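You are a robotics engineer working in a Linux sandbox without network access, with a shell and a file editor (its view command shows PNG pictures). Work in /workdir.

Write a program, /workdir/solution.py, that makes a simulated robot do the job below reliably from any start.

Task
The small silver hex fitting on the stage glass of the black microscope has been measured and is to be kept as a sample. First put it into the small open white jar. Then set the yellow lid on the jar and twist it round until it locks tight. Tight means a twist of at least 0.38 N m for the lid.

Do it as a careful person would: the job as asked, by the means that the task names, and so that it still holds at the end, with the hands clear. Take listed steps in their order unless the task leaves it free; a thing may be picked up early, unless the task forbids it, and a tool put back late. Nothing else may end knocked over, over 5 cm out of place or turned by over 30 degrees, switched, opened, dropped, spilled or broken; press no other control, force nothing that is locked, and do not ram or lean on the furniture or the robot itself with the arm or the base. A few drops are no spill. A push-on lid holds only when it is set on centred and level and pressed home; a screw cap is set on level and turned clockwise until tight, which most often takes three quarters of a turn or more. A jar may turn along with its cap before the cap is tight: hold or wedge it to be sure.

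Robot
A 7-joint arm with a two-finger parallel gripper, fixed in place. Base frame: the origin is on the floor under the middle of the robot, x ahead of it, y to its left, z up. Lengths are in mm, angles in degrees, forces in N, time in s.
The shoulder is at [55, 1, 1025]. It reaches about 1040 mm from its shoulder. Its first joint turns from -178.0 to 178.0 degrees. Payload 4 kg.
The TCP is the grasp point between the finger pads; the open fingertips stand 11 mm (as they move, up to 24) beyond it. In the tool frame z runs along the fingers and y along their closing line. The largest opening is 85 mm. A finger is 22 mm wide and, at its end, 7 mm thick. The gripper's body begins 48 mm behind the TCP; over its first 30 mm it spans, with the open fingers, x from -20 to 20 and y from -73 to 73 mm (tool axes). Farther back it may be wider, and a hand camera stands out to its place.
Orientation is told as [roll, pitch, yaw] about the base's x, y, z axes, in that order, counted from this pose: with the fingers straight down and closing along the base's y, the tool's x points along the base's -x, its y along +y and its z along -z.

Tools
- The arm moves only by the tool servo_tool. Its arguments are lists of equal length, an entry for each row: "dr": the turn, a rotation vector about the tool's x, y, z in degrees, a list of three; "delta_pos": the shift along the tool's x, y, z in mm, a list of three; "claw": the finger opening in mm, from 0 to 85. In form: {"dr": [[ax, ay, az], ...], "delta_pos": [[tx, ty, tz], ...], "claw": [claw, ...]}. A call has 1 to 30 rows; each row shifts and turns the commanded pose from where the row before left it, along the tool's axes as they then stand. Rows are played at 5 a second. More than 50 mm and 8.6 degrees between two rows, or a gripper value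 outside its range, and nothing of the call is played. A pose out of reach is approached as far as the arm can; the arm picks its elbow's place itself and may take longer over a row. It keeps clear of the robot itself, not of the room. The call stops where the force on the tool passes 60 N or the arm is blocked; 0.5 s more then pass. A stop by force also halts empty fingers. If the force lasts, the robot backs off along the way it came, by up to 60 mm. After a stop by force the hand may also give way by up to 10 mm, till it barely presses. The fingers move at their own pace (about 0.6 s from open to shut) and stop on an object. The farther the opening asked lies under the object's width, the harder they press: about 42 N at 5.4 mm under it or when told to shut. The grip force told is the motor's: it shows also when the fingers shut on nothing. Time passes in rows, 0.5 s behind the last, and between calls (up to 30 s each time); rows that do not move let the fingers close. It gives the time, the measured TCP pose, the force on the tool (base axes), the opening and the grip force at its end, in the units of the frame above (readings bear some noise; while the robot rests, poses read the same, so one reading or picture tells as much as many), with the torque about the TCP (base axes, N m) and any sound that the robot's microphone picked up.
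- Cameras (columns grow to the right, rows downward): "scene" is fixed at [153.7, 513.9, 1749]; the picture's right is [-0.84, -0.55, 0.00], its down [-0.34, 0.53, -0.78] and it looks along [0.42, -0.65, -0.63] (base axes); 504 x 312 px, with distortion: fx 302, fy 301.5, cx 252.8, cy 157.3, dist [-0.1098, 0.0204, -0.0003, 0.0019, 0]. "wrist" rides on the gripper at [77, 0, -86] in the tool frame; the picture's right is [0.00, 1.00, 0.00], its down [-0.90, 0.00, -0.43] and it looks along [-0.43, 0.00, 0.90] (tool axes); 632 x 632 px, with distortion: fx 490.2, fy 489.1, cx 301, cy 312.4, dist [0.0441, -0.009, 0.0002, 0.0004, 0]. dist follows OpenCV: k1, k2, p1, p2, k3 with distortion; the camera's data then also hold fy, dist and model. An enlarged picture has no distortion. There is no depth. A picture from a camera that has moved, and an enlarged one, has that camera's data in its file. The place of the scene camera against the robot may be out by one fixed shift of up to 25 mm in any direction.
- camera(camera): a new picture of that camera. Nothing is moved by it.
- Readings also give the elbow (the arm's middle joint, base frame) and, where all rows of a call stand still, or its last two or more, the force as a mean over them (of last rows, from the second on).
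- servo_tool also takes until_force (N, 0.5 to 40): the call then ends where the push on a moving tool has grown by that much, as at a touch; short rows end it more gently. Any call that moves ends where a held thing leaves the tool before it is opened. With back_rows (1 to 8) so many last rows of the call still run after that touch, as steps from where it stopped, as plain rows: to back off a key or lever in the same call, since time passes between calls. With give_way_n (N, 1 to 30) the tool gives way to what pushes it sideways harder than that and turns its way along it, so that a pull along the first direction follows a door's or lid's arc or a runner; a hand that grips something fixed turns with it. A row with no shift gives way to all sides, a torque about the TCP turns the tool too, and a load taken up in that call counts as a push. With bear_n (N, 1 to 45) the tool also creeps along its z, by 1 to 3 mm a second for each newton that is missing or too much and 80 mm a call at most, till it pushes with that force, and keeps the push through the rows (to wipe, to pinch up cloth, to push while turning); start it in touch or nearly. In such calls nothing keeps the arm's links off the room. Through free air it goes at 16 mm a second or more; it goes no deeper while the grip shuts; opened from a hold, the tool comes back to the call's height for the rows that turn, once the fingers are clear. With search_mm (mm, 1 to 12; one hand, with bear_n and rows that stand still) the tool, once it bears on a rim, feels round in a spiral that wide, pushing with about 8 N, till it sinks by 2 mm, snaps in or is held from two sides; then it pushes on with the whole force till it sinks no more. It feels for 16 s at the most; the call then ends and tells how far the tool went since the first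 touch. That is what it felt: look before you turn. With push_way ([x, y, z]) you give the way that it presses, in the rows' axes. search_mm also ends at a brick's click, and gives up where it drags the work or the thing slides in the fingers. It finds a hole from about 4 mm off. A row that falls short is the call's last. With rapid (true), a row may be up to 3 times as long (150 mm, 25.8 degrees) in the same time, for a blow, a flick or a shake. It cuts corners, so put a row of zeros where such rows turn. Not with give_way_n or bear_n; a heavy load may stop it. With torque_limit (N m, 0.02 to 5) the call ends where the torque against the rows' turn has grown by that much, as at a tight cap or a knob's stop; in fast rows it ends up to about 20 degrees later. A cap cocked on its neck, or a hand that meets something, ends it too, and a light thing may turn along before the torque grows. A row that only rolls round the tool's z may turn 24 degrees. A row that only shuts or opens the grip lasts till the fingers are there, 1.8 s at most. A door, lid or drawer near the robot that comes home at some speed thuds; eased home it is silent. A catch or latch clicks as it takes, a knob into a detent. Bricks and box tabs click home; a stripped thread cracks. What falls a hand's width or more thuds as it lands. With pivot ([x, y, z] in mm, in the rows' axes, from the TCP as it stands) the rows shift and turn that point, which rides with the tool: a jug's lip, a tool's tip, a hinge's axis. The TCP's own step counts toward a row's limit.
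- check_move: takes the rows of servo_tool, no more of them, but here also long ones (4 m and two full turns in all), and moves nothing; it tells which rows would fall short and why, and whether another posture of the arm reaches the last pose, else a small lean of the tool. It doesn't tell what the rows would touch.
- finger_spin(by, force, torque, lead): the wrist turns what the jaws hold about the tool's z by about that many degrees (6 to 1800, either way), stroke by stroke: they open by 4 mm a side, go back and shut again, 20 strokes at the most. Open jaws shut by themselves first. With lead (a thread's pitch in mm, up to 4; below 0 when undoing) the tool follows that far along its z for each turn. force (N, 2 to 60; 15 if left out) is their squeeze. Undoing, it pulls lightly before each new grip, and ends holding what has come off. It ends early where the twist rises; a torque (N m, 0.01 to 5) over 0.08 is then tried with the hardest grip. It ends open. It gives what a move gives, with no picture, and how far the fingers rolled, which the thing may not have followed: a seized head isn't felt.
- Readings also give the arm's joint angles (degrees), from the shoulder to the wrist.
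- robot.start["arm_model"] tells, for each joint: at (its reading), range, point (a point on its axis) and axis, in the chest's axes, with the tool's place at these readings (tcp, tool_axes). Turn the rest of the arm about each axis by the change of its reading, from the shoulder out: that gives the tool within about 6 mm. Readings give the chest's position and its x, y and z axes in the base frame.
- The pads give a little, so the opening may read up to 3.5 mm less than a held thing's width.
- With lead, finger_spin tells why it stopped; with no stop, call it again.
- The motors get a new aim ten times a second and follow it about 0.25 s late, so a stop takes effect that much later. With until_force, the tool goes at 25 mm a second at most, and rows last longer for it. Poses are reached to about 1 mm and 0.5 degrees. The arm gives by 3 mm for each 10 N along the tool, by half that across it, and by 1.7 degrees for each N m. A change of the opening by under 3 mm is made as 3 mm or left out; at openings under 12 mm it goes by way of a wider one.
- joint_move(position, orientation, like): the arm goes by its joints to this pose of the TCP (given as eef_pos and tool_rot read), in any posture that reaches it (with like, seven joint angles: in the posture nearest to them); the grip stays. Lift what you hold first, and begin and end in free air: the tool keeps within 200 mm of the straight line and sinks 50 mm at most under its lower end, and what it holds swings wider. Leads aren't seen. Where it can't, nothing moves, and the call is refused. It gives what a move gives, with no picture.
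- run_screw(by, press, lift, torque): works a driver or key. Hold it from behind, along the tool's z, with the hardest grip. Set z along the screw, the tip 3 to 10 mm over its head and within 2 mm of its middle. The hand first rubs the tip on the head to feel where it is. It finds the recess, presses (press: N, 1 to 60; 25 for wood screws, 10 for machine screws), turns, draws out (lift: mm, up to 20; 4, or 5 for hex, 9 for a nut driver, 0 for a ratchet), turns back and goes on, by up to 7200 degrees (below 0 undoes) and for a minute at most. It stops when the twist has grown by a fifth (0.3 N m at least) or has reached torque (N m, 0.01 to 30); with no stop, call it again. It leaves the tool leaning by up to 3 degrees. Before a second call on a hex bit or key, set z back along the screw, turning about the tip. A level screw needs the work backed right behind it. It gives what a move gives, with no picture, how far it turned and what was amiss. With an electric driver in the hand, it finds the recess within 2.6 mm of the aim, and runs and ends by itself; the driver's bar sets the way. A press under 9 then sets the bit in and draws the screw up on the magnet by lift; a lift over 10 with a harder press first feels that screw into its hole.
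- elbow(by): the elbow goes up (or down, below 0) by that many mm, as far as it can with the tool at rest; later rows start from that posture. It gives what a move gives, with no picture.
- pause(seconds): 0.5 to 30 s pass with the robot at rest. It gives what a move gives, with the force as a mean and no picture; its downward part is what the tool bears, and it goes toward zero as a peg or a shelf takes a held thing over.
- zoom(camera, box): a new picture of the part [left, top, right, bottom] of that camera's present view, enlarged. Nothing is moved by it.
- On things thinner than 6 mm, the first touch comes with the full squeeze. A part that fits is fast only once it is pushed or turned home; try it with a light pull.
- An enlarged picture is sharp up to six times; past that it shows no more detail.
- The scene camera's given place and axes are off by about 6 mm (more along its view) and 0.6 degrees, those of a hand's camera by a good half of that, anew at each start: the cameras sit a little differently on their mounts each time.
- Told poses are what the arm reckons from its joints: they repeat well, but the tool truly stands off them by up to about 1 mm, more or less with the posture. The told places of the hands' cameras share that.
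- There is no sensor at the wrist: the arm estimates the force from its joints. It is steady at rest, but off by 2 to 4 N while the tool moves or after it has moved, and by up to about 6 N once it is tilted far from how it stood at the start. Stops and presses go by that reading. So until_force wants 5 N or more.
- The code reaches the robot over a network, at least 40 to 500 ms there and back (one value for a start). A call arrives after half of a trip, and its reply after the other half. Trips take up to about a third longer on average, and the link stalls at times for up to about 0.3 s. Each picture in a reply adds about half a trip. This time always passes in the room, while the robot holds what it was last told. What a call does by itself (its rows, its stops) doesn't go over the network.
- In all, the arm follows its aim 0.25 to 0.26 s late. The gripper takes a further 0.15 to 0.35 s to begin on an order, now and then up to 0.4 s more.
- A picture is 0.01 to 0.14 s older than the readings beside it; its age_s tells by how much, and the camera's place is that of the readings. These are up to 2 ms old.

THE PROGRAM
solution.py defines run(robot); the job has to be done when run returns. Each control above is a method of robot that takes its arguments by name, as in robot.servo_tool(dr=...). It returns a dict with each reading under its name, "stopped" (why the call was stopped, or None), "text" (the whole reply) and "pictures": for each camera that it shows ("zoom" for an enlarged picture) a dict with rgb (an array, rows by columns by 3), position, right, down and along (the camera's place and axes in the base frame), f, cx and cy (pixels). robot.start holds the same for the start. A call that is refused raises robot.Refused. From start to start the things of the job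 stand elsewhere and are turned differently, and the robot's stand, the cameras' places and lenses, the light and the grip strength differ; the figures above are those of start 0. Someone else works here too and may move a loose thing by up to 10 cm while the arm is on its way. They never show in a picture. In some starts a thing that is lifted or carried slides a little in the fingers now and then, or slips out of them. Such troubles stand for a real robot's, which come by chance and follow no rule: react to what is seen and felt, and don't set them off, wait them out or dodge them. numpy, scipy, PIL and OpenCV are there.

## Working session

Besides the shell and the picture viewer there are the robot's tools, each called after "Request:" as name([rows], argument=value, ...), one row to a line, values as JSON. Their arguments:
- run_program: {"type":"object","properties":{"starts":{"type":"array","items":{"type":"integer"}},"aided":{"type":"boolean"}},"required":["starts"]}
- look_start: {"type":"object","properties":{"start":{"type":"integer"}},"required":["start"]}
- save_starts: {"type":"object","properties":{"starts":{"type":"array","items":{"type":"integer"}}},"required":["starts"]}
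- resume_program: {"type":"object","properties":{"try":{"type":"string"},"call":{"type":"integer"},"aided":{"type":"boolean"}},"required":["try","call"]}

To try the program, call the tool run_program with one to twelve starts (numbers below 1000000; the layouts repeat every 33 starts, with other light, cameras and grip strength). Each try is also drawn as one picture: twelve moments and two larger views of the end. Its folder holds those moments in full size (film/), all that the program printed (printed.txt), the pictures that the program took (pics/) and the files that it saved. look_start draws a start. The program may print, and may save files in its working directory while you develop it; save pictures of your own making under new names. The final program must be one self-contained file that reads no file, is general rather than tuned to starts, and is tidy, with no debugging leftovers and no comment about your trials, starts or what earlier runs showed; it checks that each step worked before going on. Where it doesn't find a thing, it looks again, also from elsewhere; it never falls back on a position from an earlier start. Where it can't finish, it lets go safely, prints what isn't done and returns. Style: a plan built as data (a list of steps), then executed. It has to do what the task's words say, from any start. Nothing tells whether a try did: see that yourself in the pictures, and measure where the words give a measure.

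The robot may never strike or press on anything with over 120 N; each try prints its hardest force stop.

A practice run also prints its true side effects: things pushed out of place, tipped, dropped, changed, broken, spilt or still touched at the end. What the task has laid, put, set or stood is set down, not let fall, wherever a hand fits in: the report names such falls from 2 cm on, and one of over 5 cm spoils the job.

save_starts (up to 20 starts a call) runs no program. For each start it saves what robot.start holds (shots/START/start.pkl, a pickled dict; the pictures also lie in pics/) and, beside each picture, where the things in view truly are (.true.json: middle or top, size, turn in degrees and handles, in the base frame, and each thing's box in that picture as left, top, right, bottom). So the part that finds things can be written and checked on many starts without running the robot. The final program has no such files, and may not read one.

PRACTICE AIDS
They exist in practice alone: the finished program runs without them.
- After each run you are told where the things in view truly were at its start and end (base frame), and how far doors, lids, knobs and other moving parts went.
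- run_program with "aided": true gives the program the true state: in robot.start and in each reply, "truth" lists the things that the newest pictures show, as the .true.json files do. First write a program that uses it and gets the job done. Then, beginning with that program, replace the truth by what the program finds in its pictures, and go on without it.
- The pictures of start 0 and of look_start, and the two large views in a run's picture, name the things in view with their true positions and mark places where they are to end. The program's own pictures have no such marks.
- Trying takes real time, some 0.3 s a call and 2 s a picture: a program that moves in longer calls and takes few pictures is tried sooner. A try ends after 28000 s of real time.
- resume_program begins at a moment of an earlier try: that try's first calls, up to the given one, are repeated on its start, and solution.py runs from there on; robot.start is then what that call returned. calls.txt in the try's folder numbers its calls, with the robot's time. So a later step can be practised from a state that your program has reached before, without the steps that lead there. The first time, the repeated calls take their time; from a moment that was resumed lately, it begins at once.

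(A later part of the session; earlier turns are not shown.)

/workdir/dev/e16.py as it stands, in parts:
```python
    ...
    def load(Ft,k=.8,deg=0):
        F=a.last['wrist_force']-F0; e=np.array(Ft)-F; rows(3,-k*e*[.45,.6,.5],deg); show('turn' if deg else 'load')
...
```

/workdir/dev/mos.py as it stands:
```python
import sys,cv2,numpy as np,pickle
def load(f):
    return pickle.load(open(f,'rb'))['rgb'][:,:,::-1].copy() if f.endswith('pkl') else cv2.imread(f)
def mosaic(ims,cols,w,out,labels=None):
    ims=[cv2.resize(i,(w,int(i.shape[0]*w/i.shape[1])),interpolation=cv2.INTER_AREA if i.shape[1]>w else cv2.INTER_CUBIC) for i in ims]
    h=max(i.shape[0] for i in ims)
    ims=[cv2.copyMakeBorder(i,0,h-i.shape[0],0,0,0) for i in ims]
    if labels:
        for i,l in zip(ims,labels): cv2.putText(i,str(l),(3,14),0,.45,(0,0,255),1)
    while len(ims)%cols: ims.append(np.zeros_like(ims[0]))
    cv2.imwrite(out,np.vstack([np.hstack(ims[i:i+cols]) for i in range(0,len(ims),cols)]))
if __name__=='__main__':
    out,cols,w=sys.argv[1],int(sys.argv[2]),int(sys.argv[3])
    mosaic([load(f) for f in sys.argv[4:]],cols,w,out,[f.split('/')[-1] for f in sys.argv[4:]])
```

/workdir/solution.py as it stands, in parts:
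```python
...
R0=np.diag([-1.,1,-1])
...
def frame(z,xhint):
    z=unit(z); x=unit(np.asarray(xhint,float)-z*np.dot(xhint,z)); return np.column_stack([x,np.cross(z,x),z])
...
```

View /tmp/a.png

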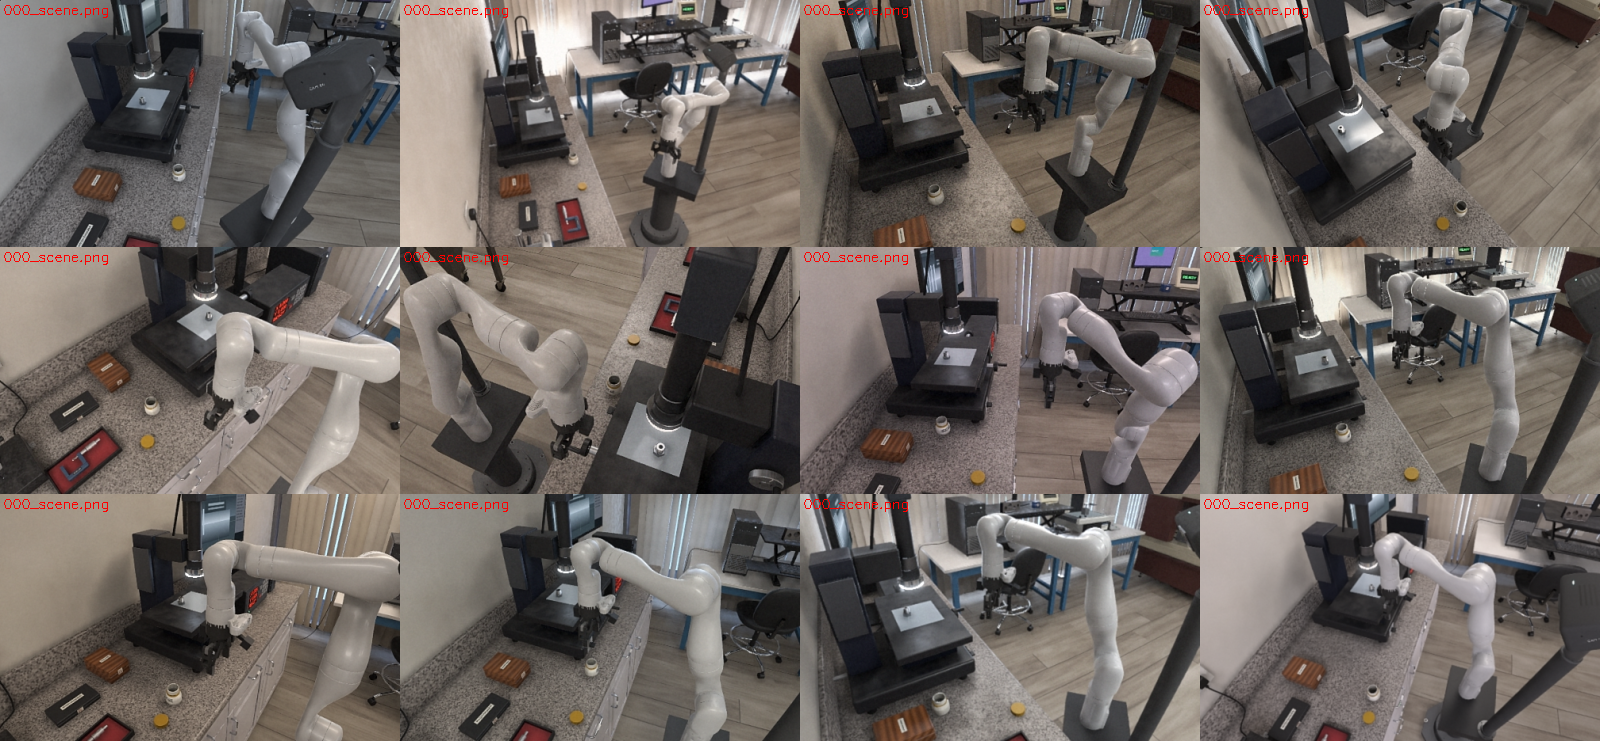

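View /tmp/b.png

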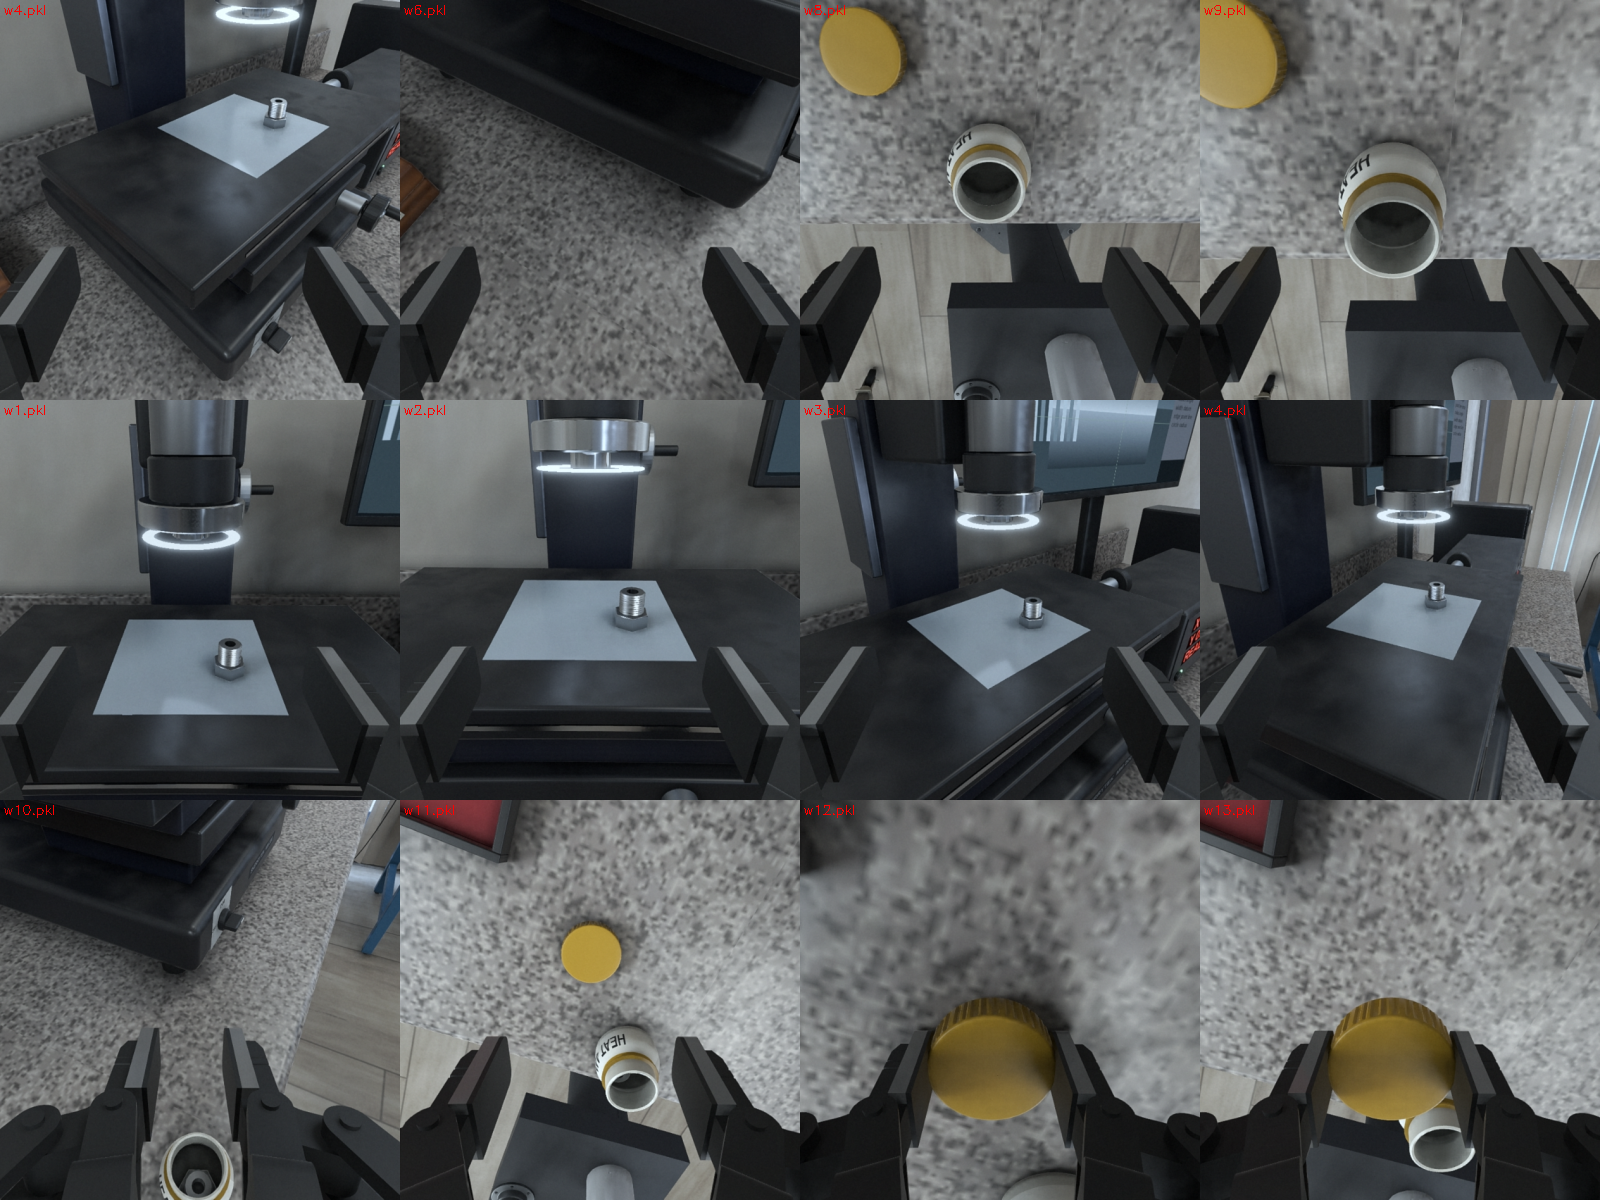

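```bash
cd /workdir; cat > dev/m7.py <<'E'
import sys,json; sys.path.insert(0,'dev')
from base import *
np.set_printoptions(precision=0,suppress=True)
def TT(s):
    T={}
    for c in('scene','wrist'):
        for t in json.load(open(f'shots/{s}/pics/000_{c}.true.json'))['things']: T.setdefault(t['name'],t)
    return T
for s in range(33):
    T=TT(s); o=''
    for n in('measuring microscope stage','yellow-lidded specimen jar','lid'):
        if n in T:
            c=np.array(T[n]['centre'])[:2]-[58,0]; o+=' | az %4.0f r %4.0f'%(np.degrees(np.arctan2(c[1],c[0])),np.hypot(*c))
        else: o+=' | --            '
    if 'measuring microscope stage' in T:
        st=T['measuring microscope stage']; ax=st['axis']; yaw=np.arctan2(ax[1],ax[0])+np.pi/2
        R=Rot.from_euler('z',yaw).as_matrix(); c=np.array(st['centre'])*[1,1,0]
        o+=' yaw %d sh %s '%(round(np.degrees(yaw)),(([58,0,0]-c)@R)[:2])+' '.join(str(((np.array(T[n]['centre'])-c)@R)[:2]) for n in('hex fitting','yellow-lidded specimen jar','lid') if n in T)
    print(s,o)
E
python3 dev/m7.py
```

```text
0  | az  -18 r  663 | az   19 r  445 | az   24 r  539 yaw 0 sh [-632.  201.] [-22. -34.] [-211.  345.] [-140.  421.]
1  | az   26 r  635 | az   46 r  421 | --             yaw 45 sh [-599.  210.] [11. 41.] [-178.  218.]
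2  | --             | az  -53 r  605 | --            
3  | --             | az   23 r  453 | az   41 r  410
4  | --             | az   11 r  693 | az   27 r  555
5  | az  -20 r  727 | az    3 r  712 | az   27 r  555 yaw 0 sh [-682.  251.] [-34.  49.] [ 29. 285.] [-190.  507.]
6  | az  -18 r  663 | az   27 r  645 | --             yaw 0 sh [-632.  201.] [-9. -7.] [-55. 490.]
7  | az    5 r  534 | az   53 r  584 | az   47 r  642 yaw 0 sh [-532.  -49.] [ 49. -12.] [-181.  418.] [-95. 421.]
8  | --             | az   14 r  653 | az   20 r  471
9  | az  -18 r  663 | az   17 r  483 | az   36 r  547 yaw 0 sh [-632.  201.] [-57. -51.] [-169.  340.] [-190.  523.]
10  | az  -22 r  680 | az    7 r  606 | az   19 r  536 yaw 0 sh [-632.  251.] [ -4. -17.] [-30. 320.] [-124.  421.]
11  | az  -23 r  634 | az   23 r  621 | az   34 r  475 yaw 0 sh [-582.  251.] [-45.  55.] [ -9. 490.] [-190.  519.]
12  | az    4 r  634 | az   32 r  524 | --             yaw 0 sh [-632.  -49.] [ 15. -32.] [-186.  227.]
13  | az  -20 r  727 | az   25 r  524 | az   17 r  594 yaw 0 sh [-682.  251.] [-47.  56.] [-209.  476.] [-113.  421.]
14  | az  -33 r  637 | az   -9 r  544 | az   18 r  360 yaw 0 sh [-532.  351.] [-1. 29.] [  6. 268.] [-190.  463.]
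15  | az  -20 r  727 | az    4 r  611 | az   17 r  570 yaw 0 sh [-682.  251.] [-12.  49.] [-73. 296.] [-138.  421.]
16  | az  -20 r  727 | az   -3 r  707 | az   18 r  556 yaw 0 sh [-682.  251.] [36. 22.] [ 24. 215.] [-153.  421.]
17  | --             | az  -32 r  593 | az  -21 r  442
18  | --             | az   11 r  643 | az   25 r  544
19  | --             | az  -48 r  710 | az  -27 r  587
20  | az    2 r  750 | az   17 r  591 | az   42 r  360 yaw 45 sh [-549.  510.] [-33.  42.] [-27. 235.] [-190.  491.]
21  | az   16 r  630 | az   45 r  488 | az   60 r  419 yaw 45 sh [-549.  310.] [48. -8.] [-61. 314.] [-145.  421.]
22  | --             | az   75 r  591 | --            
23  | az  -20 r  727 | az   -6 r  449 | az   16 r  511 yaw 0 sh [-682.  251.] [-4. 60.] [-235.  204.] [-190.  390.]
24  | az  -27 r  655 | az    2 r  470 | az   15 r  460 yaw 0 sh [-582.  301.] [36. 54.] [-112.  320.] [-138.  421.]
25  | --             | az  -55 r  584 | az  -33 r  521
26  | az  -25 r  700 | az  -13 r  459 | az   16 r  430 yaw 0 sh [-632.  301.] [34. 33.] [-184.  201.] [-219.  421.]
27  | az  -22 r  680 | az   13 r  575 | az   19 r  513 yaw 0 sh [-632.  251.] [-26. -52.] [-72. 380.] [-148.  421.]
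28  | az  -16 r  711 | az   13 r  588 | az   23 r  560 yaw 0 sh [-682.  201.] [-37.  54.] [-109.  335.] [-167.  421.]
29  | az    2 r  679 | az   23 r  567 | az   31 r  319 yaw 45 sh [-499.  460.] [ 31. -14.] [ 28. 251.] [-190.  381.]
30  | az  -22 r  680 | az   -4 r  479 | az   19 r  530 yaw 0 sh [-632.  251.] [14. -7.] [-154.  219.] [-130.  421.]
31  | az  -19 r  616 | az   29 r  470 | --             yaw 0 sh [-582.  201.] [-20.  35.] [-171.  428.]
32  | az  -22 r  680 | az   40 r  547 | az   28 r  500 yaw 0 sh [-632.  251.] [-48.  23.] [-215.  605.] [-190.  485.]
```

```bash
mkdir -p /workdir/src; cd /workdir; cat > src/a_geom.py <<'E'
"""Put the hex fitting from the microscope's stage glass into the jar and screw the yellow lid on tight.

Lengths are in mm, angles in degrees and forces in N. Everything is found with the cameras. One hand cannot
hold the jar and turn the lid, so for the last twist the jar is wedged between the counter and the side of
the microscope's base, and afterwards it is put back where it stood.
"""
import itertools
from collections import namedtuple

import cv2
import numpy as np
from scipy.optimize import least_squares, minimize
from scipy.spatial.transform import Rotation

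# The workplace and the things, heights above the floor.
COUNTER_Z = 914.0
CLUTTER_Z = COUNTER_Z + 65        # nothing loose on the counter is taller
GLASS_Z, GLASS_HALF = 1140.0, 75.0
BASE_SIDE = 178.0                 # from the lens axis to the side of the microscope's base
COUNTER_EDGE = -264.0             # from the lens axis to the counter's front edge
JAR_R, NECK_R, MOUTH_R, RIM_Z = 28.0, 21.0, 18.0, COUNTER_Z + 58
LID_R, LID_H, CAPPED_Z = 23.5, 15.0, COUNTER_Z + 62
HEX_R, HEX_H, STUB_R, FITTING_H = 15.0, 11.0, 10.0, 30.0
TIGHT = 0.38                      # N m

# The microscope and its surroundings in its own frame: x toward the wall, y to the left.
BOXES = np.array([
    (-118, 118, -210, 210, 1080, 1140),       # stage
    (-135, 135, -135, 135, 1005, 1080),       # cross slide
    (-140, 295, -178, 178, 914, 1012),        # base
    (-228, -118, -112, -12, 1012, 1112),      # feed screw
    (-172, -137, 88, 134, 952, 1004),         # lamp dial
    (35, 155, -48, 48, 1310, 1900),           # head
    (148, 285, -75, 75, 1005, 1900),          # column
    (-150, 330, -900, -215, 914, 1200),       # readout
    (60, 330, -900, -150, 1200, 1900),        # monitor
    (300, 900, -2000, 2000, 0, 3000),         # wall
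], float)
POSTS = [(42.0, 1260.0, 1293.0), (35.0, 1290.0, 1900.0)]     # ring light and lens: radius, bottom, top

UP = np.array([0.0, 0.0, 1.0])
TOOL_AT_ZERO = np.diag([-1.0, 1.0, -1.0])
Pose = namedtuple("Pose", "p R")


class Setback(Exception):
    """A step did not work this time."""


def unit(v):
    return np.asarray(v, float) / np.linalg.norm(v)


def wrap(angle, period=360.0):
    return (angle + period / 2) % period - period / 2


def toward(heading):
    return np.array([np.cos(np.radians(heading)), np.sin(np.radians(heading)), 0.0])


def bearing(v):
    return float(np.degrees(np.arctan2(v[1], v[0])))


def at(p, z):
    return np.array([p[0], p[1], z], float)


def apart(p, q):
    return float(np.hypot(p[0] - q[0], p[1] - q[1]))


def turned(degrees):
    """The matrix of a rotation vector."""
    return Rotation.from_rotvec(degrees, degrees=True).as_matrix()


def turn_between(R0, R1):
    """The rotation vector from R0 to R1 in the axes of R0."""
    return Rotation.from_matrix(R0.T @ R1).as_rotvec(degrees=True)


def tool(heading, tilt=0.0):
    """Tool axes with the fingers raised by tilt toward the heading, closing level, the camera on top."""
    ahead, s, c = toward(heading), np.sin(np.radians(tilt)), np.cos(np.radians(tilt))
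    x, z = ahead * c + UP * s, ahead * s - UP * c
    return np.column_stack([x, np.cross(z, x), z])


def heading_of(R):
    return bearing(np.cross(UP, R[:, 1]))


def shifted(pose, by):
    return Pose(pose.p + by, pose.R)


def between(a, b, step, angle):
    """Evenly spaced poses on the straight way from a (left out) to b."""
    turn = turn_between(a.R, b.R)
    n = int(max(1, np.ceil(np.linalg.norm(b.p - a.p) / step), np.ceil(np.linalg.norm(turn) / angle)))
    return [Pose(a.p + (b.p - a.p) * k / n, a.R @ turned(turn * k / n)) for k in range(1, n + 1)]


def circle(radius, n=48):
    a = np.linspace(0, 2 * np.pi, n, endpoint=False)
    return radius * np.column_stack([np.cos(a), np.sin(a), np.zeros(n)])


def box_edges(*spans):
    axes = [np.linspace(lo, hi, int(abs(hi - lo) / 12) + 2) for lo, hi in spans]
    return [p for p in itertools.product(*axes) if sum(v in span for v, span in zip(p, spans)) >= 2]


def hand_points(opening):
    """Points on the outside of the hand and the wrist, in the tool frame."""
    half = opening / 2
    points = [(x, y, z) for x, z in ((77, -115), (88, -109), (99, -103), (93, -93), (87, -84), (66, -95))
              for y in (-14, 0, 14)]
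    points += box_edges((-55, -32), (-20, 20), (-122, -85)) + box_edges((35, 81), (-51, 51), (-167, -140))
    points += box_edges((-18, 18), (-half / 2 - 52, half / 2 + 52), (-95, -45))
    points += box_edges((-15, 15), (-half - 26, half + 26), (-45, -22))
    for side in (-1, 1):
        points += box_edges((-11, 11), (side * half, side * (half + 9)), (-22, 24 - opening ** 2 / 560))
    rings = [circle(38 if z > -250 else 48, 16) + z * UP for z in range(-350, -90, 25)]
    return np.vstack([points] + rings)


class Site:
    """The microscope's frame and the room that it leaves."""

    def __init__(self, centre, yaw):
        self.origin, self.yaw, self.axes = at(centre, 0), yaw, turned(UP * yaw)

    def local(self, points):
        return (points - self.origin) @ self.axes

    def point(self, x, y, z):
        return self.origin + self.axes @ (x, y, z)

    def distance(self, points):
        """How far each point is from the microscope."""
        p = self.local(points)
        out = np.maximum(BOXES[:, 0::2] - p[..., None, :], p[..., None, :] - BOXES[:, 1::2])
        gaps = [np.linalg.norm(np.maximum(out, 0), axis=-1).min(-1)]
        r, z = np.hypot(p[..., 0], p[..., 1]), p[..., 2]
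        gaps += [np.hypot(np.maximum(r - radius, 0), z - np.clip(z, lo, hi)) for radius, lo, hi in POSTS]
        return np.min(gaps, axis=0)

    def clearance(self, poses, opening, floor=-np.inf):
        """The least gap between the hand, at any of these poses, and the microscope or a floor."""
        hand = hand_points(opening)
        points = np.vstack([pose.p + hand @ pose.R.T for pose in poses])
        return min(self.distance(points).min(), points[:, 2].min() - floor)
E
cat > src/b_arm.py <<'E'


class Kinematics:
    """The arm's geometry, from the model that the robot tells."""

    def __init__(self, start):
        model, chest = start["arm_model"], np.array(start["chest position"])
        self.angles, self.limits = np.array(model["at"]), np.array(model["range"], float)
        self.points = np.array(model["point"]) + chest
        self.axes = np.array([unit(axis) for axis in model["axis"]])
        self.tcp = Pose(np.array(model["tcp"]) + chest, np.array(model["tool_axes"]).T)
        self.shoulder = at(self.points[0], self.points[1][2])
        self.hand_length = float((self.tcp.p - self.points[5]) @ self.tcp.R[:, 2])

    def pose(self, joints):
        R, shift = np.eye(3), np.zeros(3)
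        for turn, point in zip(turned(self.axes * (joints - self.angles)[:, None]), self.points):
            shift, R = shift + R @ (point - turn @ point), R @ turn
        return Pose(R @ self.tcp.p + shift, R @ self.tcp.R)

    def wrist(self, pose):
        return pose.p - self.hand_length * pose.R[:, 2] - self.shoulder

    def comfortable(self, pose):
        """Whether the arm is neither stretched nor folded up at this pose."""
        wrist = self.wrist(pose)
        return 320 < np.linalg.norm(wrist) < 705 and np.hypot(*wrist[:2]) > 170

    def postures(self, pose):
        """The joint angles that reach the pose with the elbow up, those farthest from the wrist's stops first."""
        def error(joints):
            now = self.pose(joints)
            return np.r_[now.p - pose.p, 5 * turn_between(now.R, pose.R), 0.05 * joints[2]]

        found = []
        for wrist in ((0, 60, 0), (0, -40, 0), (90, 50, -90), (-90, 50, 90), (0, 60, 140), (0, 60, -140)):
            guess = np.r_[np.clip(bearing(self.wrist(pose)), -150, 150), 15, 0, 100, wrist]
            fit = least_squares(error, guess, bounds=(self.limits[:, 0] + 3, self.limits[:, 1] - 3), max_nfev=25)
            if np.linalg.norm(fit.fun) < 1.5 and all(np.abs(fit.x - other).max() > 20 for other in found):
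                found.append(fit.x)
        return sorted(found, key=lambda joints: abs(joints[4]) + 0.5 * abs(joints[6]))


class Arm:
    """Moves of the tool to poses in the base frame."""

    def __init__(self, robot):
        self.robot, self.reading, self.claw = robot, robot.start, 85.0
        self.kinematics = Kinematics(robot.start)

    @property
    def pose(self):
        turn = Rotation.from_euler("xyz", self.reading["tool_rot"], degrees=True).as_matrix()
        return Pose(np.array(self.reading["eef_pos"], float), turn @ TOOL_AT_ZERO)

    @property
    def joints(self):
        return np.array(self.reading["joint angles"], float)

    @property
    def force(self):
        return np.array(self.reading.get("mean force", self.reading["wrist_force"]), float)

    @property
    def gap(self):
        return self.reading["finger_gap"]

    def rows(self, poses):
        pairs = list(zip([self.pose] + poses, poses))
        return {"dr": [turn_between(a.R, b.R).tolist() for a, b in pairs],
                "delta_pos": [(a.R.T @ (b.p - a.p)).tolist() for a, b in pairs],
                "claw": [float(self.claw)] * len(pairs)}

    def play(self, poses, **options):
        """Play one row for each pose; tells why the arm stopped early, or None."""
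        rows = self.rows(poses)
        for first in range(0, len(poses), 30):
            self.reading = self.robot.servo_tool(**{k: v[first:first + 30] for k, v in rows.items()}, **options)
            if self.reading["stopped"]:
                return self.reading["stopped"]
        return None

    def way(self, goals, step, angle):
        return [pose for a, b in zip([self.pose] + goals, goals) for pose in between(a, b, step, angle)]

    def can_reach(self, goals):
        return "would fall short" not in self.robot.check_move(**self.rows(self.way(goals, 400, 60)))

    def move(self, *goals, step=30.0, **options):
        """Go straight from goal to goal; it is a setback not to arrive."""
        poses = []
        for a, b in zip((self.pose,) + goals, goals):
            poses += between(a, b, step, 7.0) + [b]
        stopped = self.play(poses[:-1], **options)
        if stopped or np.linalg.norm(self.pose.p - goals[-1].p) > 8:
            raise Setback(f"the arm did not get there ({stopped or 'out of reach'})")

    def settle(self, goal, **options):
        """Go to the goal and take out what error is left."""
        for _ in range(3):
            self.move(goal, **options)
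            if np.linalg.norm(self.pose.p - goal.p) < 0.6 and np.linalg.norm(turn_between(self.pose.R, goal.R)) < 0.6:
                break

    def feel(self, by, force=6.0):
        """Creep along this shift; tells whether something was touched."""
        return bool(self.play(between(self.pose, shifted(self.pose, by), 2.0, 7.0), until_force=force))

    def grip(self, opening):
        self.claw = opening
        self.play([self.pose])

    def rest(self):
        self.play([self.pose] * 2)

    def swing(self, pose, joints):
        """Go by the joints to the pose, in this posture; tells whether the arm went."""
        angles = Rotation.from_matrix(pose.R @ TOOL_AT_ZERO).as_euler("xyz", degrees=True)
        try:
            self.reading = self.robot.joint_move(position=pose.p.tolist(), orientation=angles.tolist(),
                                                 like=joints.tolist())
        except self.robot.Refused:
            return False
        return not self.reading["stopped"]

    def swing_path(self, joints):
        return [self.kinematics.pose(q) for q in np.linspace(self.joints, joints, 25)]
E
cat > dev/t1.py <<'E'
import pickle,sys,time
def run(robot):
    sys.stdout=open('log.txt','w',buffering=1)
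    arm=Arm(robot); k=arm.kinematics; pics=[]; T={}
    def look(tag,cam='wrist'):
        r=robot.camera(camera=cam); pics.append(dict(tag=tag,pic=r['pictures'][cam],pose=tuple(arm.pose),truth=r.get('truth'),gap=arm.gap))
        for t in r.get('truth',[]): T[t['name']]=t
    for t in robot.start.get('truth',[]): T[t['name']]=t
    def sw(pose):
        t=time.time(); q=k.postures(pose); ok=bool(q) and arm.swing(pose,q[0]); print('swing',ok,np.round(q),arm.joints,round(time.time()-t,1),arm.reading['t'])
    print(k.shoulder,k.hand_length)
    for az in (-20,25,-65,70):
        sw(Pose(at(k.shoulder+toward(az)*340,1280),tool(az,55))); look('hub')
        if az==-20: look('scene','scene')
        if 'measuring microscope stage' in T and az!=-20: break
    arm.grip(0); arm.rest(); print('G',arm.reading['finger_force']); look('shut'); arm.grip(85)
    st=T['measuring microscope stage']; site=Site(st['centre'],bearing(st['axis'])+90)
    az=bearing(site.origin-k.shoulder)
    sw(Pose(at(site.origin-toward(az)*260,1260),tool(az,60))); look('glass')
    c=site.point(-130,410,COUNTER_Z); az=bearing(c-k.shoulder)
    for dh,tilt,d in ((0,25,330),(-60,40,300),(60,15,300),(0,0,260)):
        R=tool(az+dh,tilt); cam=c-R@[-.43,0,.9]*d; pose=Pose(cam-R@[77,0,-86],R)
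        print('view',pose.p.round(),k.comfortable(pose),site.clearance([pose],85,CLUTTER_Z))
        if dh==0 and tilt==25: sw(pose)
        else:
            print(arm.can_reach([pose])); arm.move(pose,step=45); print(arm.joints)
        look('cal')
    pickle.dump((pics,T),open('pics.pkl','wb'))
E
cat src/a_geom.py src/b_arm.py dev/t1.py > solution.py; python3 - <<'E'
import pickle,sys
exec(open('/workdir/solution.py').read())
k=Kinematics(pickle.load(open('/workdir/shots/3/start.pkl','rb'))); print(k.shoulder,k.hand_length,k.limits.T)
import time
for pose in (Pose(at(k.shoulder+toward(20)*340,1280),tool(20,55)),Pose(np.array([640,20,975.]),tool(-50,70)),Pose(np.array([470,150,975.]),tool(180,0))):
    t=time.time(); print(np.round(k.postures(pose)),time.time()-t,k.wrist(pose))
print(heading_of(tool(33,60)),len(hand_points(40)))
E
```

```text
[6.0100e+01 1.0000e-01 1.0247e+03] 309.50034 [[-175. -126. -175.    2. -175. -117. -175.]
 [ 175.  126.  175.  145.  175.  117.  175.]]
[[  1. -32.  -5. 108. -18.  51.  18.]
 [ 47. -33.   8. 108.  25.  53. -24.]
 [-20. -33. -10. 108. -35.  57.  34.]] 0.13665223121643066 [ 81.25725421  29.57522185 432.82210207]
[[  32.   42.    0.  103.  -95.  -69.   38.]
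 [  35.   42.    6.  103.   83.   66. -142.]] 0.13813090324401855 [392.95474622 242.69267781  56.15535065]
[[ 20.  21.  -0.  94.  -0.  65. 160.]
 [  1.  24. -28.  93.  12.  66. 149.]
 [ 35.  21.  20.  94. 172. -66. -12.]] 0.14425373077392578 [409.9     149.9     259.80034]
32.99999999999999 462
```

```bash
cd /workdir; python3 - <<'E'
s=open('src/b_arm.py').read()
i=s.index("        def error(joints):"); j=s.index("        return sorted(found")
s=s[:i]+'''        def error(six):
            now = self.pose(np.insert(six, 2, 0))
            return np.r_[now.p - pose.p, 5 * turn_between(now.R, pose.R)]

        low, high = np.delete(self.limits + (3, -3), 2, axis=0).T
        found = []
        for wrist in ((0, 60, 0), (0, -40, 0), (90, 50, -90), (-90, 50, 90), (0, 60, 140), (0, 60, -140)):
            guess = np.r_[np.clip(bearing(self.wrist(pose)), -150, 150), 15, 100, wrist]
            fit = least_squares(error, guess, bounds=(low, high), max_nfev=25)
            joints = np.insert(fit.x, 2, 0)
            if np.linalg.norm(fit.fun) < 1 and all(np.abs(joints - other).max() > 20 for other in found):
                found.append(joints)
'''+s[j:]
open('src/b_arm.py','w').write(s)
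E
cat src/a_geom.py src/b_arm.py dev/t1.py > solution.py; python3 - <<'E'
import pickle,sys
exec(open('/workdir/solution.py').read())
k=Kinematics(pickle.load(open('/workdir/shots/3/start.pkl','rb')))
import time
for pose in (Pose(at(k.shoulder+toward(20)*340,1280),tool(20,55)),Pose(np.array([640,20,975.]),tool(-50,70)),Pose(np.array([470,150,975.]),tool(180,0))):
    t=time.time(); print(np.round(k.postures(pose)),time.time()-t,k.wrist(pose))
# clearance of the first swing from every start
for s in range(33):
    st=pickle.load(open(f'/workdir/shots/{s}/start.pkl','rb')); k=Kinematics(st); o=[]
    q=k.postures(Pose(at(k.shoulder+toward(-20)*340,1280),tool(-20,55)))[0]
    P=[k.pose(x) for x in np.linspace(st['joint angles'],q,25)]; H=hand_points(85)
    pts=np.array([p.p+H@p.R.T for p in P]); r=np.hypot(pts[...,0]-60,pts[...,1]).max(1); print(s,r[0].round(),r.max().round(),pts[...,2].min().round(),end=' | ')
E
```

```text
[[ 19. -31.   0. 108.  -1.  49.   1.]] 0.06987547874450684 [ 81.25725421  29.57522185 432.82210207]
[[  32.   42.    0.  103.  -95.  -69.   38.]
 [  32.   42.    0.  103.   85.   69. -142.]] 0.06492018699645996 [392.95474622 242.69267781  56.15535065]
[[ 20.  21.   0.  94.  -0.  65. 160.]] 0.07319498062133789 [409.9     149.9     259.80034]
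0 371.0 372.0 1118.0 | 1 499.0 499.0 1117.0 | 2 370.0 373.0 1118.0 | 3 500.0 500.0 1117.0 | 4 370.0 370.0 1119.0 | 5 370.0 372.0 1118.0 | 6 498.0 498.0 1118.0 | 7 497.0 497.0 1118.0 | 8 370.0 370.0 1118.0 | 9 495.0 495.0 1119.0 | 10 370.0 370.0 1118.0 | 11 498.0 498.0 1119.0 | 12 495.0 495.0 1118.0 | 13 495.0 495.0 1119.0 | 14 498.0 498.0 1118.0 | 15 369.0 383.0 1118.0 | 16 370.0 424.0 1059.0 | 17 371.0 394.0 1118.0 | 18 370.0 395.0 1119.0 | 19 499.0 499.0 1118.0 | 20 498.0 498.0 1118.0 | 21 370.0 370.0 1118.0 | 22 370.0 370.0 1118.0 | 23 370.0 370.0 1117.0 | 24 370.0 401.0 1115.0 | 25 370.0 370.0 1118.0 | 26 497.0 497.0 1119.0 | 27 370.0 398.0 1118.0 | 28 370.0 370.0 1118.0 | 29 498.0 498.0 1119.0 | 30 371.0 425.0 1059.0 | 31 498.0 498.0 1118.0 | 32 371.0 371.0 1118.0 | 
```

```bash
cd /workdir; sed -i 's/    print(k.shoulder,k.hand_length)/    arm.play(between(arm.pose,shifted(arm.pose,UP*70),40,7)); print(arm.pose.p)/' dev/t1.py; cat src/a_geom.py src/b_arm.py dev/t1.py > solution.py
```

```text
(no output)
```

Request:
run_program(starts=[2,7,14,16,19,22,25,29], aided=true)

```text
start 2: the program crashed; ended at 24 s after 14 calls; force stops 0; side effects: none; picture: runs/023_start2/film.png
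truly, at the start (base frame, mm): hex fitting middle [328.0, -718.0, 1155.0], turned -107.0 degrees; yellow-lidded specimen jar middle [424.0, -482.0, 943.0], turned 18.0 degrees
truly, at the end (base frame, mm): hex fitting middle [328.0, -718.0, 1155.0], turned -107.0 degrees; yellow-lidded specimen jar middle [424.0, -482.0, 943.0], turned 18.0 degrees
Traceback (most recent call last):
  File "solution.py", line 301, in run
    st=T['measuring microscope stage']; site=Site(st['centre'],bearing(st['axis'])+90)
       ~^^^^^^^^^^^^^^^^^^^^^^^^^^^^^^
KeyError: 'measuring microscope stage'

start 7: the program ran to its end; ended at 35 s after 23 calls; force stops 0; side effects: none; picture: runs/023_start7/film.png
truly, at the start (base frame, mm): hex fitting middle [639.0, 37.0, 1155.0], turned -128.0 degrees; yellow-lidded specimen jar middle [409.0, 467.0, 943.0], turned 63.0 degrees; measuring microscope lamp dial middle [441.0, 160.0, 978.0], turned to 180.0 degrees (shut 0.0, open 180.0); measuring microscope stage middle [590.0, 49.0, 1114.0], slid to 0.0 (shut -20.0, open 20.0); measuring microscope front feed screw middle [424.0, -13.0, 1062.0], turned to 0.0 degrees (shut -3600.0, open 3600.0); measuring microscope cross slide middle [589.0, 50.0, 1062.0], slid to 0.0 (shut -20.0, open 20.0); lid middle [495.0, 470.0, 921.0], turned -90.0 degrees; third counter unit shallow drawer middle [530.0, 405.0, 766.0], slid to 0.0 (shut 0.0, open 394.0); measuring microscope head middle [635.0, 50.0, 1423.0], slid to 10.0 (shut 0.0, open 40.0)
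truly, at the end (base frame, mm): hex fitting middle [639.0, 37.0, 1155.0], turned -128.0 degrees; yellow-lidded specimen jar middle [409.0, 467.0, 943.0], turned 63.0 degrees; lid middle [495.0, 470.0, 921.0], turned -90.0 degrees; micrometer case middle [595.0, 670.0, 926.0], turned -90.0 degrees; instrument case middle [845.0, 390.0, 944.0], turned -90.0 degrees; measuring microscope cross slide middle [589.0, 50.0, 1062.0], slid to 0.0 (shut -20.0, open 20.0)
truly, parts that move: measuring microscope lamp dial turns from 0 (shut) to 180 (open) degrees: 180 at the start, 180 to 180 on the way, 180 at the end; measuring microscope stage slides from -20 (shut) to 20 (open) mm: 0 at the start, 0 to 0 on the way, 0 at the end; measuring microscope front feed screw turns from -3600 (shut) to 3600 (open) degrees: 0 at the start, 0 to 0 on the way, 0 at the end; measuring microscope cross slide slides from -20 (shut) to 20 (open) mm: 0 at the start, 0 to 0 on the way, 0 at the end; third counter unit shallow drawer slides from 0 (shut) to 394 (open) mm: 0 at the start, 0 to 0 on the way, 0 at the end; measuring microscope head slides from 0 (shut) to 40 (open) mm: 10 at the start, 10 to 10 on the way, 10 at the end; measuring microscope side feed screw turns from -3600 (shut) to 3600 (open) degrees: 0 at the start, 0 to 0 on the way, 0 at the end; measuring microscope power button slides from 0 (shut) to 3 (open) mm: -0 at the start, -0 to -0 on the way, -0 at the end

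start 14: the program ran to its end; ended at 38 s after 23 calls; force stops 0; side effects: none; picture: runs/023_start14/film.png
truly, at the start (base frame, mm): hex fitting middle [589.0, -322.0, 1155.0], turned 87.0 degrees; yellow-lidded specimen jar middle [596.0, -83.0, 943.0], turned 110.0 degrees; measuring microscope lamp dial middle [441.0, -240.0, 978.0], turned to 180.0 degrees (shut 0.0, open 180.0); measuring microscope stage middle [590.0, -351.0, 1114.0], slid to 0.0 (shut -20.0, open 20.0); lid middle [400.0, 112.0, 921.0], turned -90.0 degrees; instrument case middle [750.0, 32.0, 944.0], turned -90.0 degrees; measuring microscope front feed screw middle [424.0, -413.0, 1062.0], turned to 0.0 degrees (shut -3600.0, open 3600.0); instrument case middle [700.0, 232.0, 927.0], turned -93.0 degrees; measuring microscope head middle [635.0, -350.0, 1423.0], slid to 10.0 (shut 0.0, open 40.0); micrometer case middle [500.0, 312.0, 926.0], turned -90.0 degrees; outside micrometer middle [500.0, 307.0, 935.0], turned -90.0 degrees
truly, at the end (base frame, mm): hex fitting middle [589.0, -322.0, 1155.0], turned 87.0 degrees; yellow-lidded specimen jar middle [596.0, -83.0, 943.0], turned 110.0 degrees; lid middle [400.0, 112.0, 921.0], turned -90.0 degrees; instrument case middle [750.0, 32.0, 944.0], turned -90.0 degrees; micrometer case middle [500.0, 312.0, 926.0], turned -90.0 degrees; outside micrometer middle [500.0, 307.0, 935.0], turned -90.0 degrees; instrument case middle [700.0, 232.0, 927.0], turned -93.0 degrees; measuring microscope cross slide middle [589.0, -350.0, 1062.0], slid to 0.0 (shut -20.0, open 20.0); measuring microscope stage middle [590.0, -351.0, 1114.0], slid to 0.0 (shut -20.0, open 20.0)
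truly, parts that move: measuring microscope lamp dial turns from 0 (shut) to 180 (open) degrees: 180 at the start, 180 to 180 on the way, 180 at the end; measuring microscope stage slides from -20 (shut) to 20 (open) mm: 0 at the start, 0 to 0 on the way, 0 at the end; measuring microscope front feed screw turns from -3600 (shut) to 3600 (open) degrees: 0 at the start, 0 to 0 on the way, 0 at the end; measuring microscope head slides from 0 (shut) to 40 (open) mm: 10 at the start, 10 to 10 on the way, 10 at the end; measuring microscope cross slide slides from -20 (shut) to 20 (open) mm: 0 at the start, 0 to 0 on the way, 0 at the end

start 16: the program ran to its end; ended at 40 s after 23 calls; force stops 0; side effects: none; picture: runs/023_start16/film.png
truly, at the start (base frame, mm): hex fitting middle [776.0, -229.0, 1155.0], turned -167.0 degrees; yellow-lidded specimen jar middle [764.0, -36.0, 943.0], turned -128.0 degrees; measuring microscope lamp dial middle [591.0, -140.0, 978.0], turned to 180.0 degrees (shut 0.0, open 180.0); lid middle [587.0, 170.0, 921.0], turned -90.0 degrees; measuring microscope front feed screw middle [574.0, -313.0, 1062.0], turned to 0.0 degrees (shut -3600.0, open 3600.0); measuring microscope stage middle [740.0, -251.0, 1114.0], slid to 0.0 (shut -20.0, open 20.0); measuring microscope cross slide middle [739.0, -250.0, 1062.0], slid to 0.0 (shut -20.0, open 20.0)
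truly, at the end (base frame, mm): yellow-lidded specimen jar middle [764.0, -36.0, 943.0], turned -128.0 degrees; lid middle [587.0, 170.0, 921.0], turned -90.0 degrees; micrometer case middle [687.0, 370.0, 926.0], turned -90.0 degrees; outside micrometer middle [687.0, 365.0, 935.0], turned -90.0 degrees; third counter unit shallow drawer middle [680.0, 105.0, 766.0], slid to 0.0 (shut 0.0, open 394.0); instrument case middle [887.0, 290.0, 927.0], turned -93.0 degrees; measuring microscope lamp dial middle [591.0, -140.0, 978.0], turned to 180.0 degrees (shut 0.0, open 180.0); instrument case middle [937.0, 90.0, 944.0], turned -90.0 degrees; measuring microscope cross slide middle [739.0, -250.0, 1062.0], slid to 0.0 (shut -20.0, open 20.0); measuring microscope stage middle [740.0, -251.0, 1114.0], slid to 0.0 (shut -20.0, open 20.0)
truly, parts that move: measuring microscope lamp dial turns from 0 (shut) to 180 (open) degrees: 180 at the start, 180 to 180 on the way, 180 at the end; measuring microscope front feed screw turns from -3600 (shut) to 3600 (open) degrees: 0 at the start, 0 to 0 on the way, 0 at the end; measuring microscope stage slides from -20 (shut) to 20 (open) mm: 0 at the start, 0 to 0 on the way, 0 at the end; measuring microscope cross slide slides from -20 (shut) to 20 (open) mm: 0 at the start, 0 to 0 on the way, 0 at the end; measuring microscope head slides from 0 (shut) to 40 (open) mm: 10 at the start, 10 to 10 on the way, 10 at the end; third counter unit shallow drawer slides from 0 (shut) to 394 (open) mm: 0 at the start, 0 to 0 on the way, 0 at the end

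start 19: the program crashed; ended at 28 s after 14 calls; force stops 0; side effects: none; picture: runs/023_start19/film.png
truly, at the start (base frame, mm): hex fitting middle [473.0, -764.0, 1155.0], turned 77.0 degrees; yellow-lidded specimen jar middle [535.0, -526.0, 943.0], turned 138.0 degrees; lid middle [580.0, -269.0, 921.0], turned -135.0 degrees; outside micrometer middle [788.0, -201.0, 935.0], turned -135.0 degrees; micrometer case middle [792.0, -198.0, 926.0], turned -135.0 degrees
truly, at the end (base frame, mm): hex fitting middle [473.0, -764.0, 1155.0], turned 77.0 degrees; yellow-lidded specimen jar middle [535.0, -526.0, 943.0], turned 138.0 degrees
Traceback (most recent call last):
  File "solution.py", line 301, in run
    st=T['measuring microscope stage']; site=Site(st['centre'],bearing(st['axis'])+90)
       ~^^^^^^^^^^^^^^^^^^^^^^^^^^^^^^
KeyError: 'measuring microscope stage'

start 22: the program crashed; ended at 25 s after 16 calls; force stops 0; side effects: none; picture: runs/023_start22/film.png
truly, at the start (base frame, mm): hex fitting middle [507.0, 450.0, 1155.0], turned -92.0 degrees; yellow-lidded specimen jar middle [214.0, 570.0, 943.0], turned -121.0 degrees; measuring microscope front feed screw middle [513.0, 324.0, 1062.0], turned to 0.0 degrees (shut -3600.0, open 3600.0); measuring microscope lamp dial middle [340.0, 341.0, 978.0], turned to 180.0 degrees (shut 0.0, open 180.0)
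truly, at the end (base frame, mm): hex fitting middle [507.0, 450.0, 1155.0], turned -92.0 degrees; yellow-lidded specimen jar middle [214.0, 570.0, 943.0], turned -121.0 degrees; lid middle [30.0, 263.0, 921.0], turned 0.0 degrees; outside micrometer middle [-165.0, 363.0, 935.0], turned 0.0 degrees; micrometer case middle [-170.0, 363.0, 926.0], turned 0.0 degrees; instrument case middle [-90.0, 563.0, 927.0], turned -3.0 degrees; measuring microscope lamp dial middle [340.0, 341.0, 978.0], turned to 180.0 degrees (shut 0.0, open 180.0); instrument case middle [110.0, 613.0, 944.0], turned 0.0 degrees; measuring microscope stage middle [451.0, 490.0, 1114.0], slid to 0.0 (shut -20.0, open 20.0); measuring microscope cross slide middle [450.0, 489.0, 1062.0], slid to 0.0 (shut -20.0, open 20.0)
truly, parts that move: measuring microscope front feed screw turns from -3600 (shut) to 3600 (open) degrees: 0 at the start, 0 to 0 on the way, 0 at the end; measuring microscope lamp dial turns from 0 (shut) to 180 (open) degrees: 180 at the start, 180 to 180 on the way, 180 at the end; measuring microscope stage slides from -20 (shut) to 20 (open) mm: 0 at the start, 0 to 0 on the way, 0 at the end; measuring microscope cross slide slides from -20 (shut) to 20 (open) mm: 0 at the start, 0 to 0 on the way, 0 at the end; measuring microscope head slides from 0 (shut) to 40 (open) mm: 10 at the start, 10 to 10 on the way, 10 at the end
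Traceback (most recent call last):
  File "solution.py", line 310, in run
    print(arm.can_reach([pose])); arm.move(pose,step=45); print(arm.joints)
                                  ~~~~~~~~^^^^^^^^^^^^^^
  File "solution.py", line 253, in move
    raise Setback(f"the arm did not get there ({stopped or 'out of reach'})")
<run_path>.Setback: the arm did not get there (out of reach)

start 25: the program crashed; ended at 25 s after 14 calls; force stops 0; side effects: none; picture: runs/023_start25/film.png
truly, at the start (base frame, mm): hex fitting middle [342.0, -761.0, 1155.0], turned -101.0 degrees; yellow-lidded specimen jar middle [389.0, -481.0, 943.0], turned 94.0 degrees; lid middle [496.0, -282.0, 921.0], turned -135.0 degrees
truly, at the end (base frame, mm): hex fitting middle [342.0, -761.0, 1155.0], turned -101.0 degrees; yellow-lidded specimen jar middle [389.0, -481.0, 943.0], turned 94.0 degrees
Traceback (most recent call last):
  File "solution.py", line 301, in run
    st=T['measuring microscope stage']; site=Site(st['centre'],bearing(st['axis'])+90)
       ~^^^^^^^^^^^^^^^^^^^^^^^^^^^^^^
KeyError: 'measuring microscope stage'

start 29: the program ran to its end; ended at 41 s after 23 calls; force stops 0; side effects: none; picture: runs/023_start29/film.png
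truly, at the start (base frame, mm): hex fitting middle [768.0, 40.0, 1155.0], turned 116.0 degrees; yellow-lidded specimen jar middle [578.0, 225.0, 943.0], turned 66.0 degrees; measuring microscope lamp dial middle [552.0, 0.0, 978.0], turned to 180.0 degrees (shut 0.0, open 180.0); measuring microscope front feed screw middle [662.0, -134.0, 1062.0], turned to 0.0 degrees (shut -3600.0, open 3600.0); measuring microscope stage middle [736.0, 28.0, 1114.0], slid to 0.0 (shut -20.0, open 20.0); measuring microscope cross slide middle [735.0, 27.0, 1062.0], slid to 0.0 (shut -20.0, open 20.0); lid middle [332.0, 163.0, 921.0], turned -45.0 degrees; measuring microscope head middle [767.0, 60.0, 1423.0], slid to 10.0 (shut 0.0, open 40.0); measuring microscope side feed screw middle [926.0, -158.0, 1124.0], turned to 0.0 degrees (shut -3600.0, open 3600.0)
truly, at the end (base frame, mm): hex fitting middle [768.0, 40.0, 1155.0], turned 116.0 degrees; yellow-lidded specimen jar middle [578.0, 225.0, 943.0], turned 66.0 degrees; lid middle [332.0, 163.0, 921.0], turned -45.0 degrees; micrometer case middle [262.0, 375.0, 926.0], turned -45.0 degrees; outside micrometer middle [265.0, 371.0, 935.0], turned -45.0 degrees; instrument case middle [636.0, 353.0, 944.0], turned -45.0 degrees; measuring microscope cross slide middle [735.0, 27.0, 1062.0], slid to 0.0 (shut -20.0, open 20.0); measuring microscope stage middle [736.0, 28.0, 1114.0], slid to 0.0 (shut -20.0, open 20.0)
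truly, parts that move: measuring microscope lamp dial turns from 0 (shut) to 180 (open) degrees: 180 at the start, 180 to 180 on the way, 180 at the end; measuring microscope front feed screw turns from -3600 (shut) to 3600 (open) degrees: 0 at the start, 0 to 0 on the way, 0 at the end; measuring microscope stage slides from -20 (shut) to 20 (open) mm: 0 at the start, 0 to 0 on the way, 0 at the end; measuring microscope cross slide slides from -20 (shut) to 20 (open) mm: 0 at the start, 0 to 0 on the way, 0 at the end; measuring microscope head slides from 0 (shut) to 40 (open) mm: 10 at the start, 10 to 10 on the way, 10 at the end; measuring microscope side feed screw turns from -3600 (shut) to 3600 (open) degrees: 0 at the start, 0 to 0 on the way, 0 at the end
```

```bash
cd /workdir; grep -h '^G' runs/023_*/log.txt; cat runs/023_start14/log.txt; ls runs/023_start2 runs/023_start2/pics; python3 - <<'E'
import pickle,sys; sys.path.insert(0,'dev')
from mos import *
ims=[]
for s in (7,14,16,29):
    P,T=pickle.load(open(f'runs/023_start{s}/pics.pkl','rb')); P=[p for p in P if p['tag'] not in('scene','shut')]
    ims+=[p['pic']['rgb'][:,:,::-1].copy() for p in P[-7:]]
mosaic(ims,7,260,'/tmp/a.png')
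E
```

```text
G 18.4
G 26.0
G 34.6
G 32.9
G 28.3
G 22.3
G 16.5
G 19.4
[ 493.2  -76.6 1198.6]
swing True [[-21. -31.   0. 108.  -1.  49.   1.]] [-20.2 -31.3   0.2 107.7  -0.2  48.7   0.3] 6.9 10.5
swing True [[ 24. -31.   0. 108.  -1.  49.   1.]] [ 22.6 -31.4  -1.  107.9  -1.5  48.5   1.5] 2.8 14.8
G 18.4
swing False [[-34. -29.   0. 115.  -1.  34.   1.]] [ 23.3 -31.4  -0.3 107.9  -1.7  48.5   2.1] 0.6 20.9
view [ 430.   55. 1133.] True 132.75904320485853
swing True [[  8. -10.   0. 104.  -0.  60.   0.]] [ 8.200e+00 -9.400e+00  0.000e+00  1.043e+02  0.000e+00  6.030e+01
  1.000e-01] 2.6 24.1
view [ 411.  120. 1088.] True 93.80474414892501
True
[  19.3   11.7  -37.4  101.7   45.1   86.  -118.9]
view [ 461.   61. 1105.] True 112.62188108213013
True
[  9.3   8.   13.5  89.  -16.3  79.   74.9]
view [ 494.   64. 1062.] True 71.90178571428578
True
[21.7 18.  18.9 82.5 -5.6 80.4  5.7]
runs/023_start2:
calls.txt
film
film.png
log.txt
pics
printed.txt
solution.py

runs/023_start2/pics:
000_scene.json
000_scene.png
000_wrist.json
000_wrist.png
004_wrist.json
004_wrist.png
005_scene.json
005_scene.png
007_wrist.json
007_wrist.png
009_wrist.json
009_wrist.png
012_wrist.json
012_wrist.png
015_wrist.json
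015_wrist.png
```

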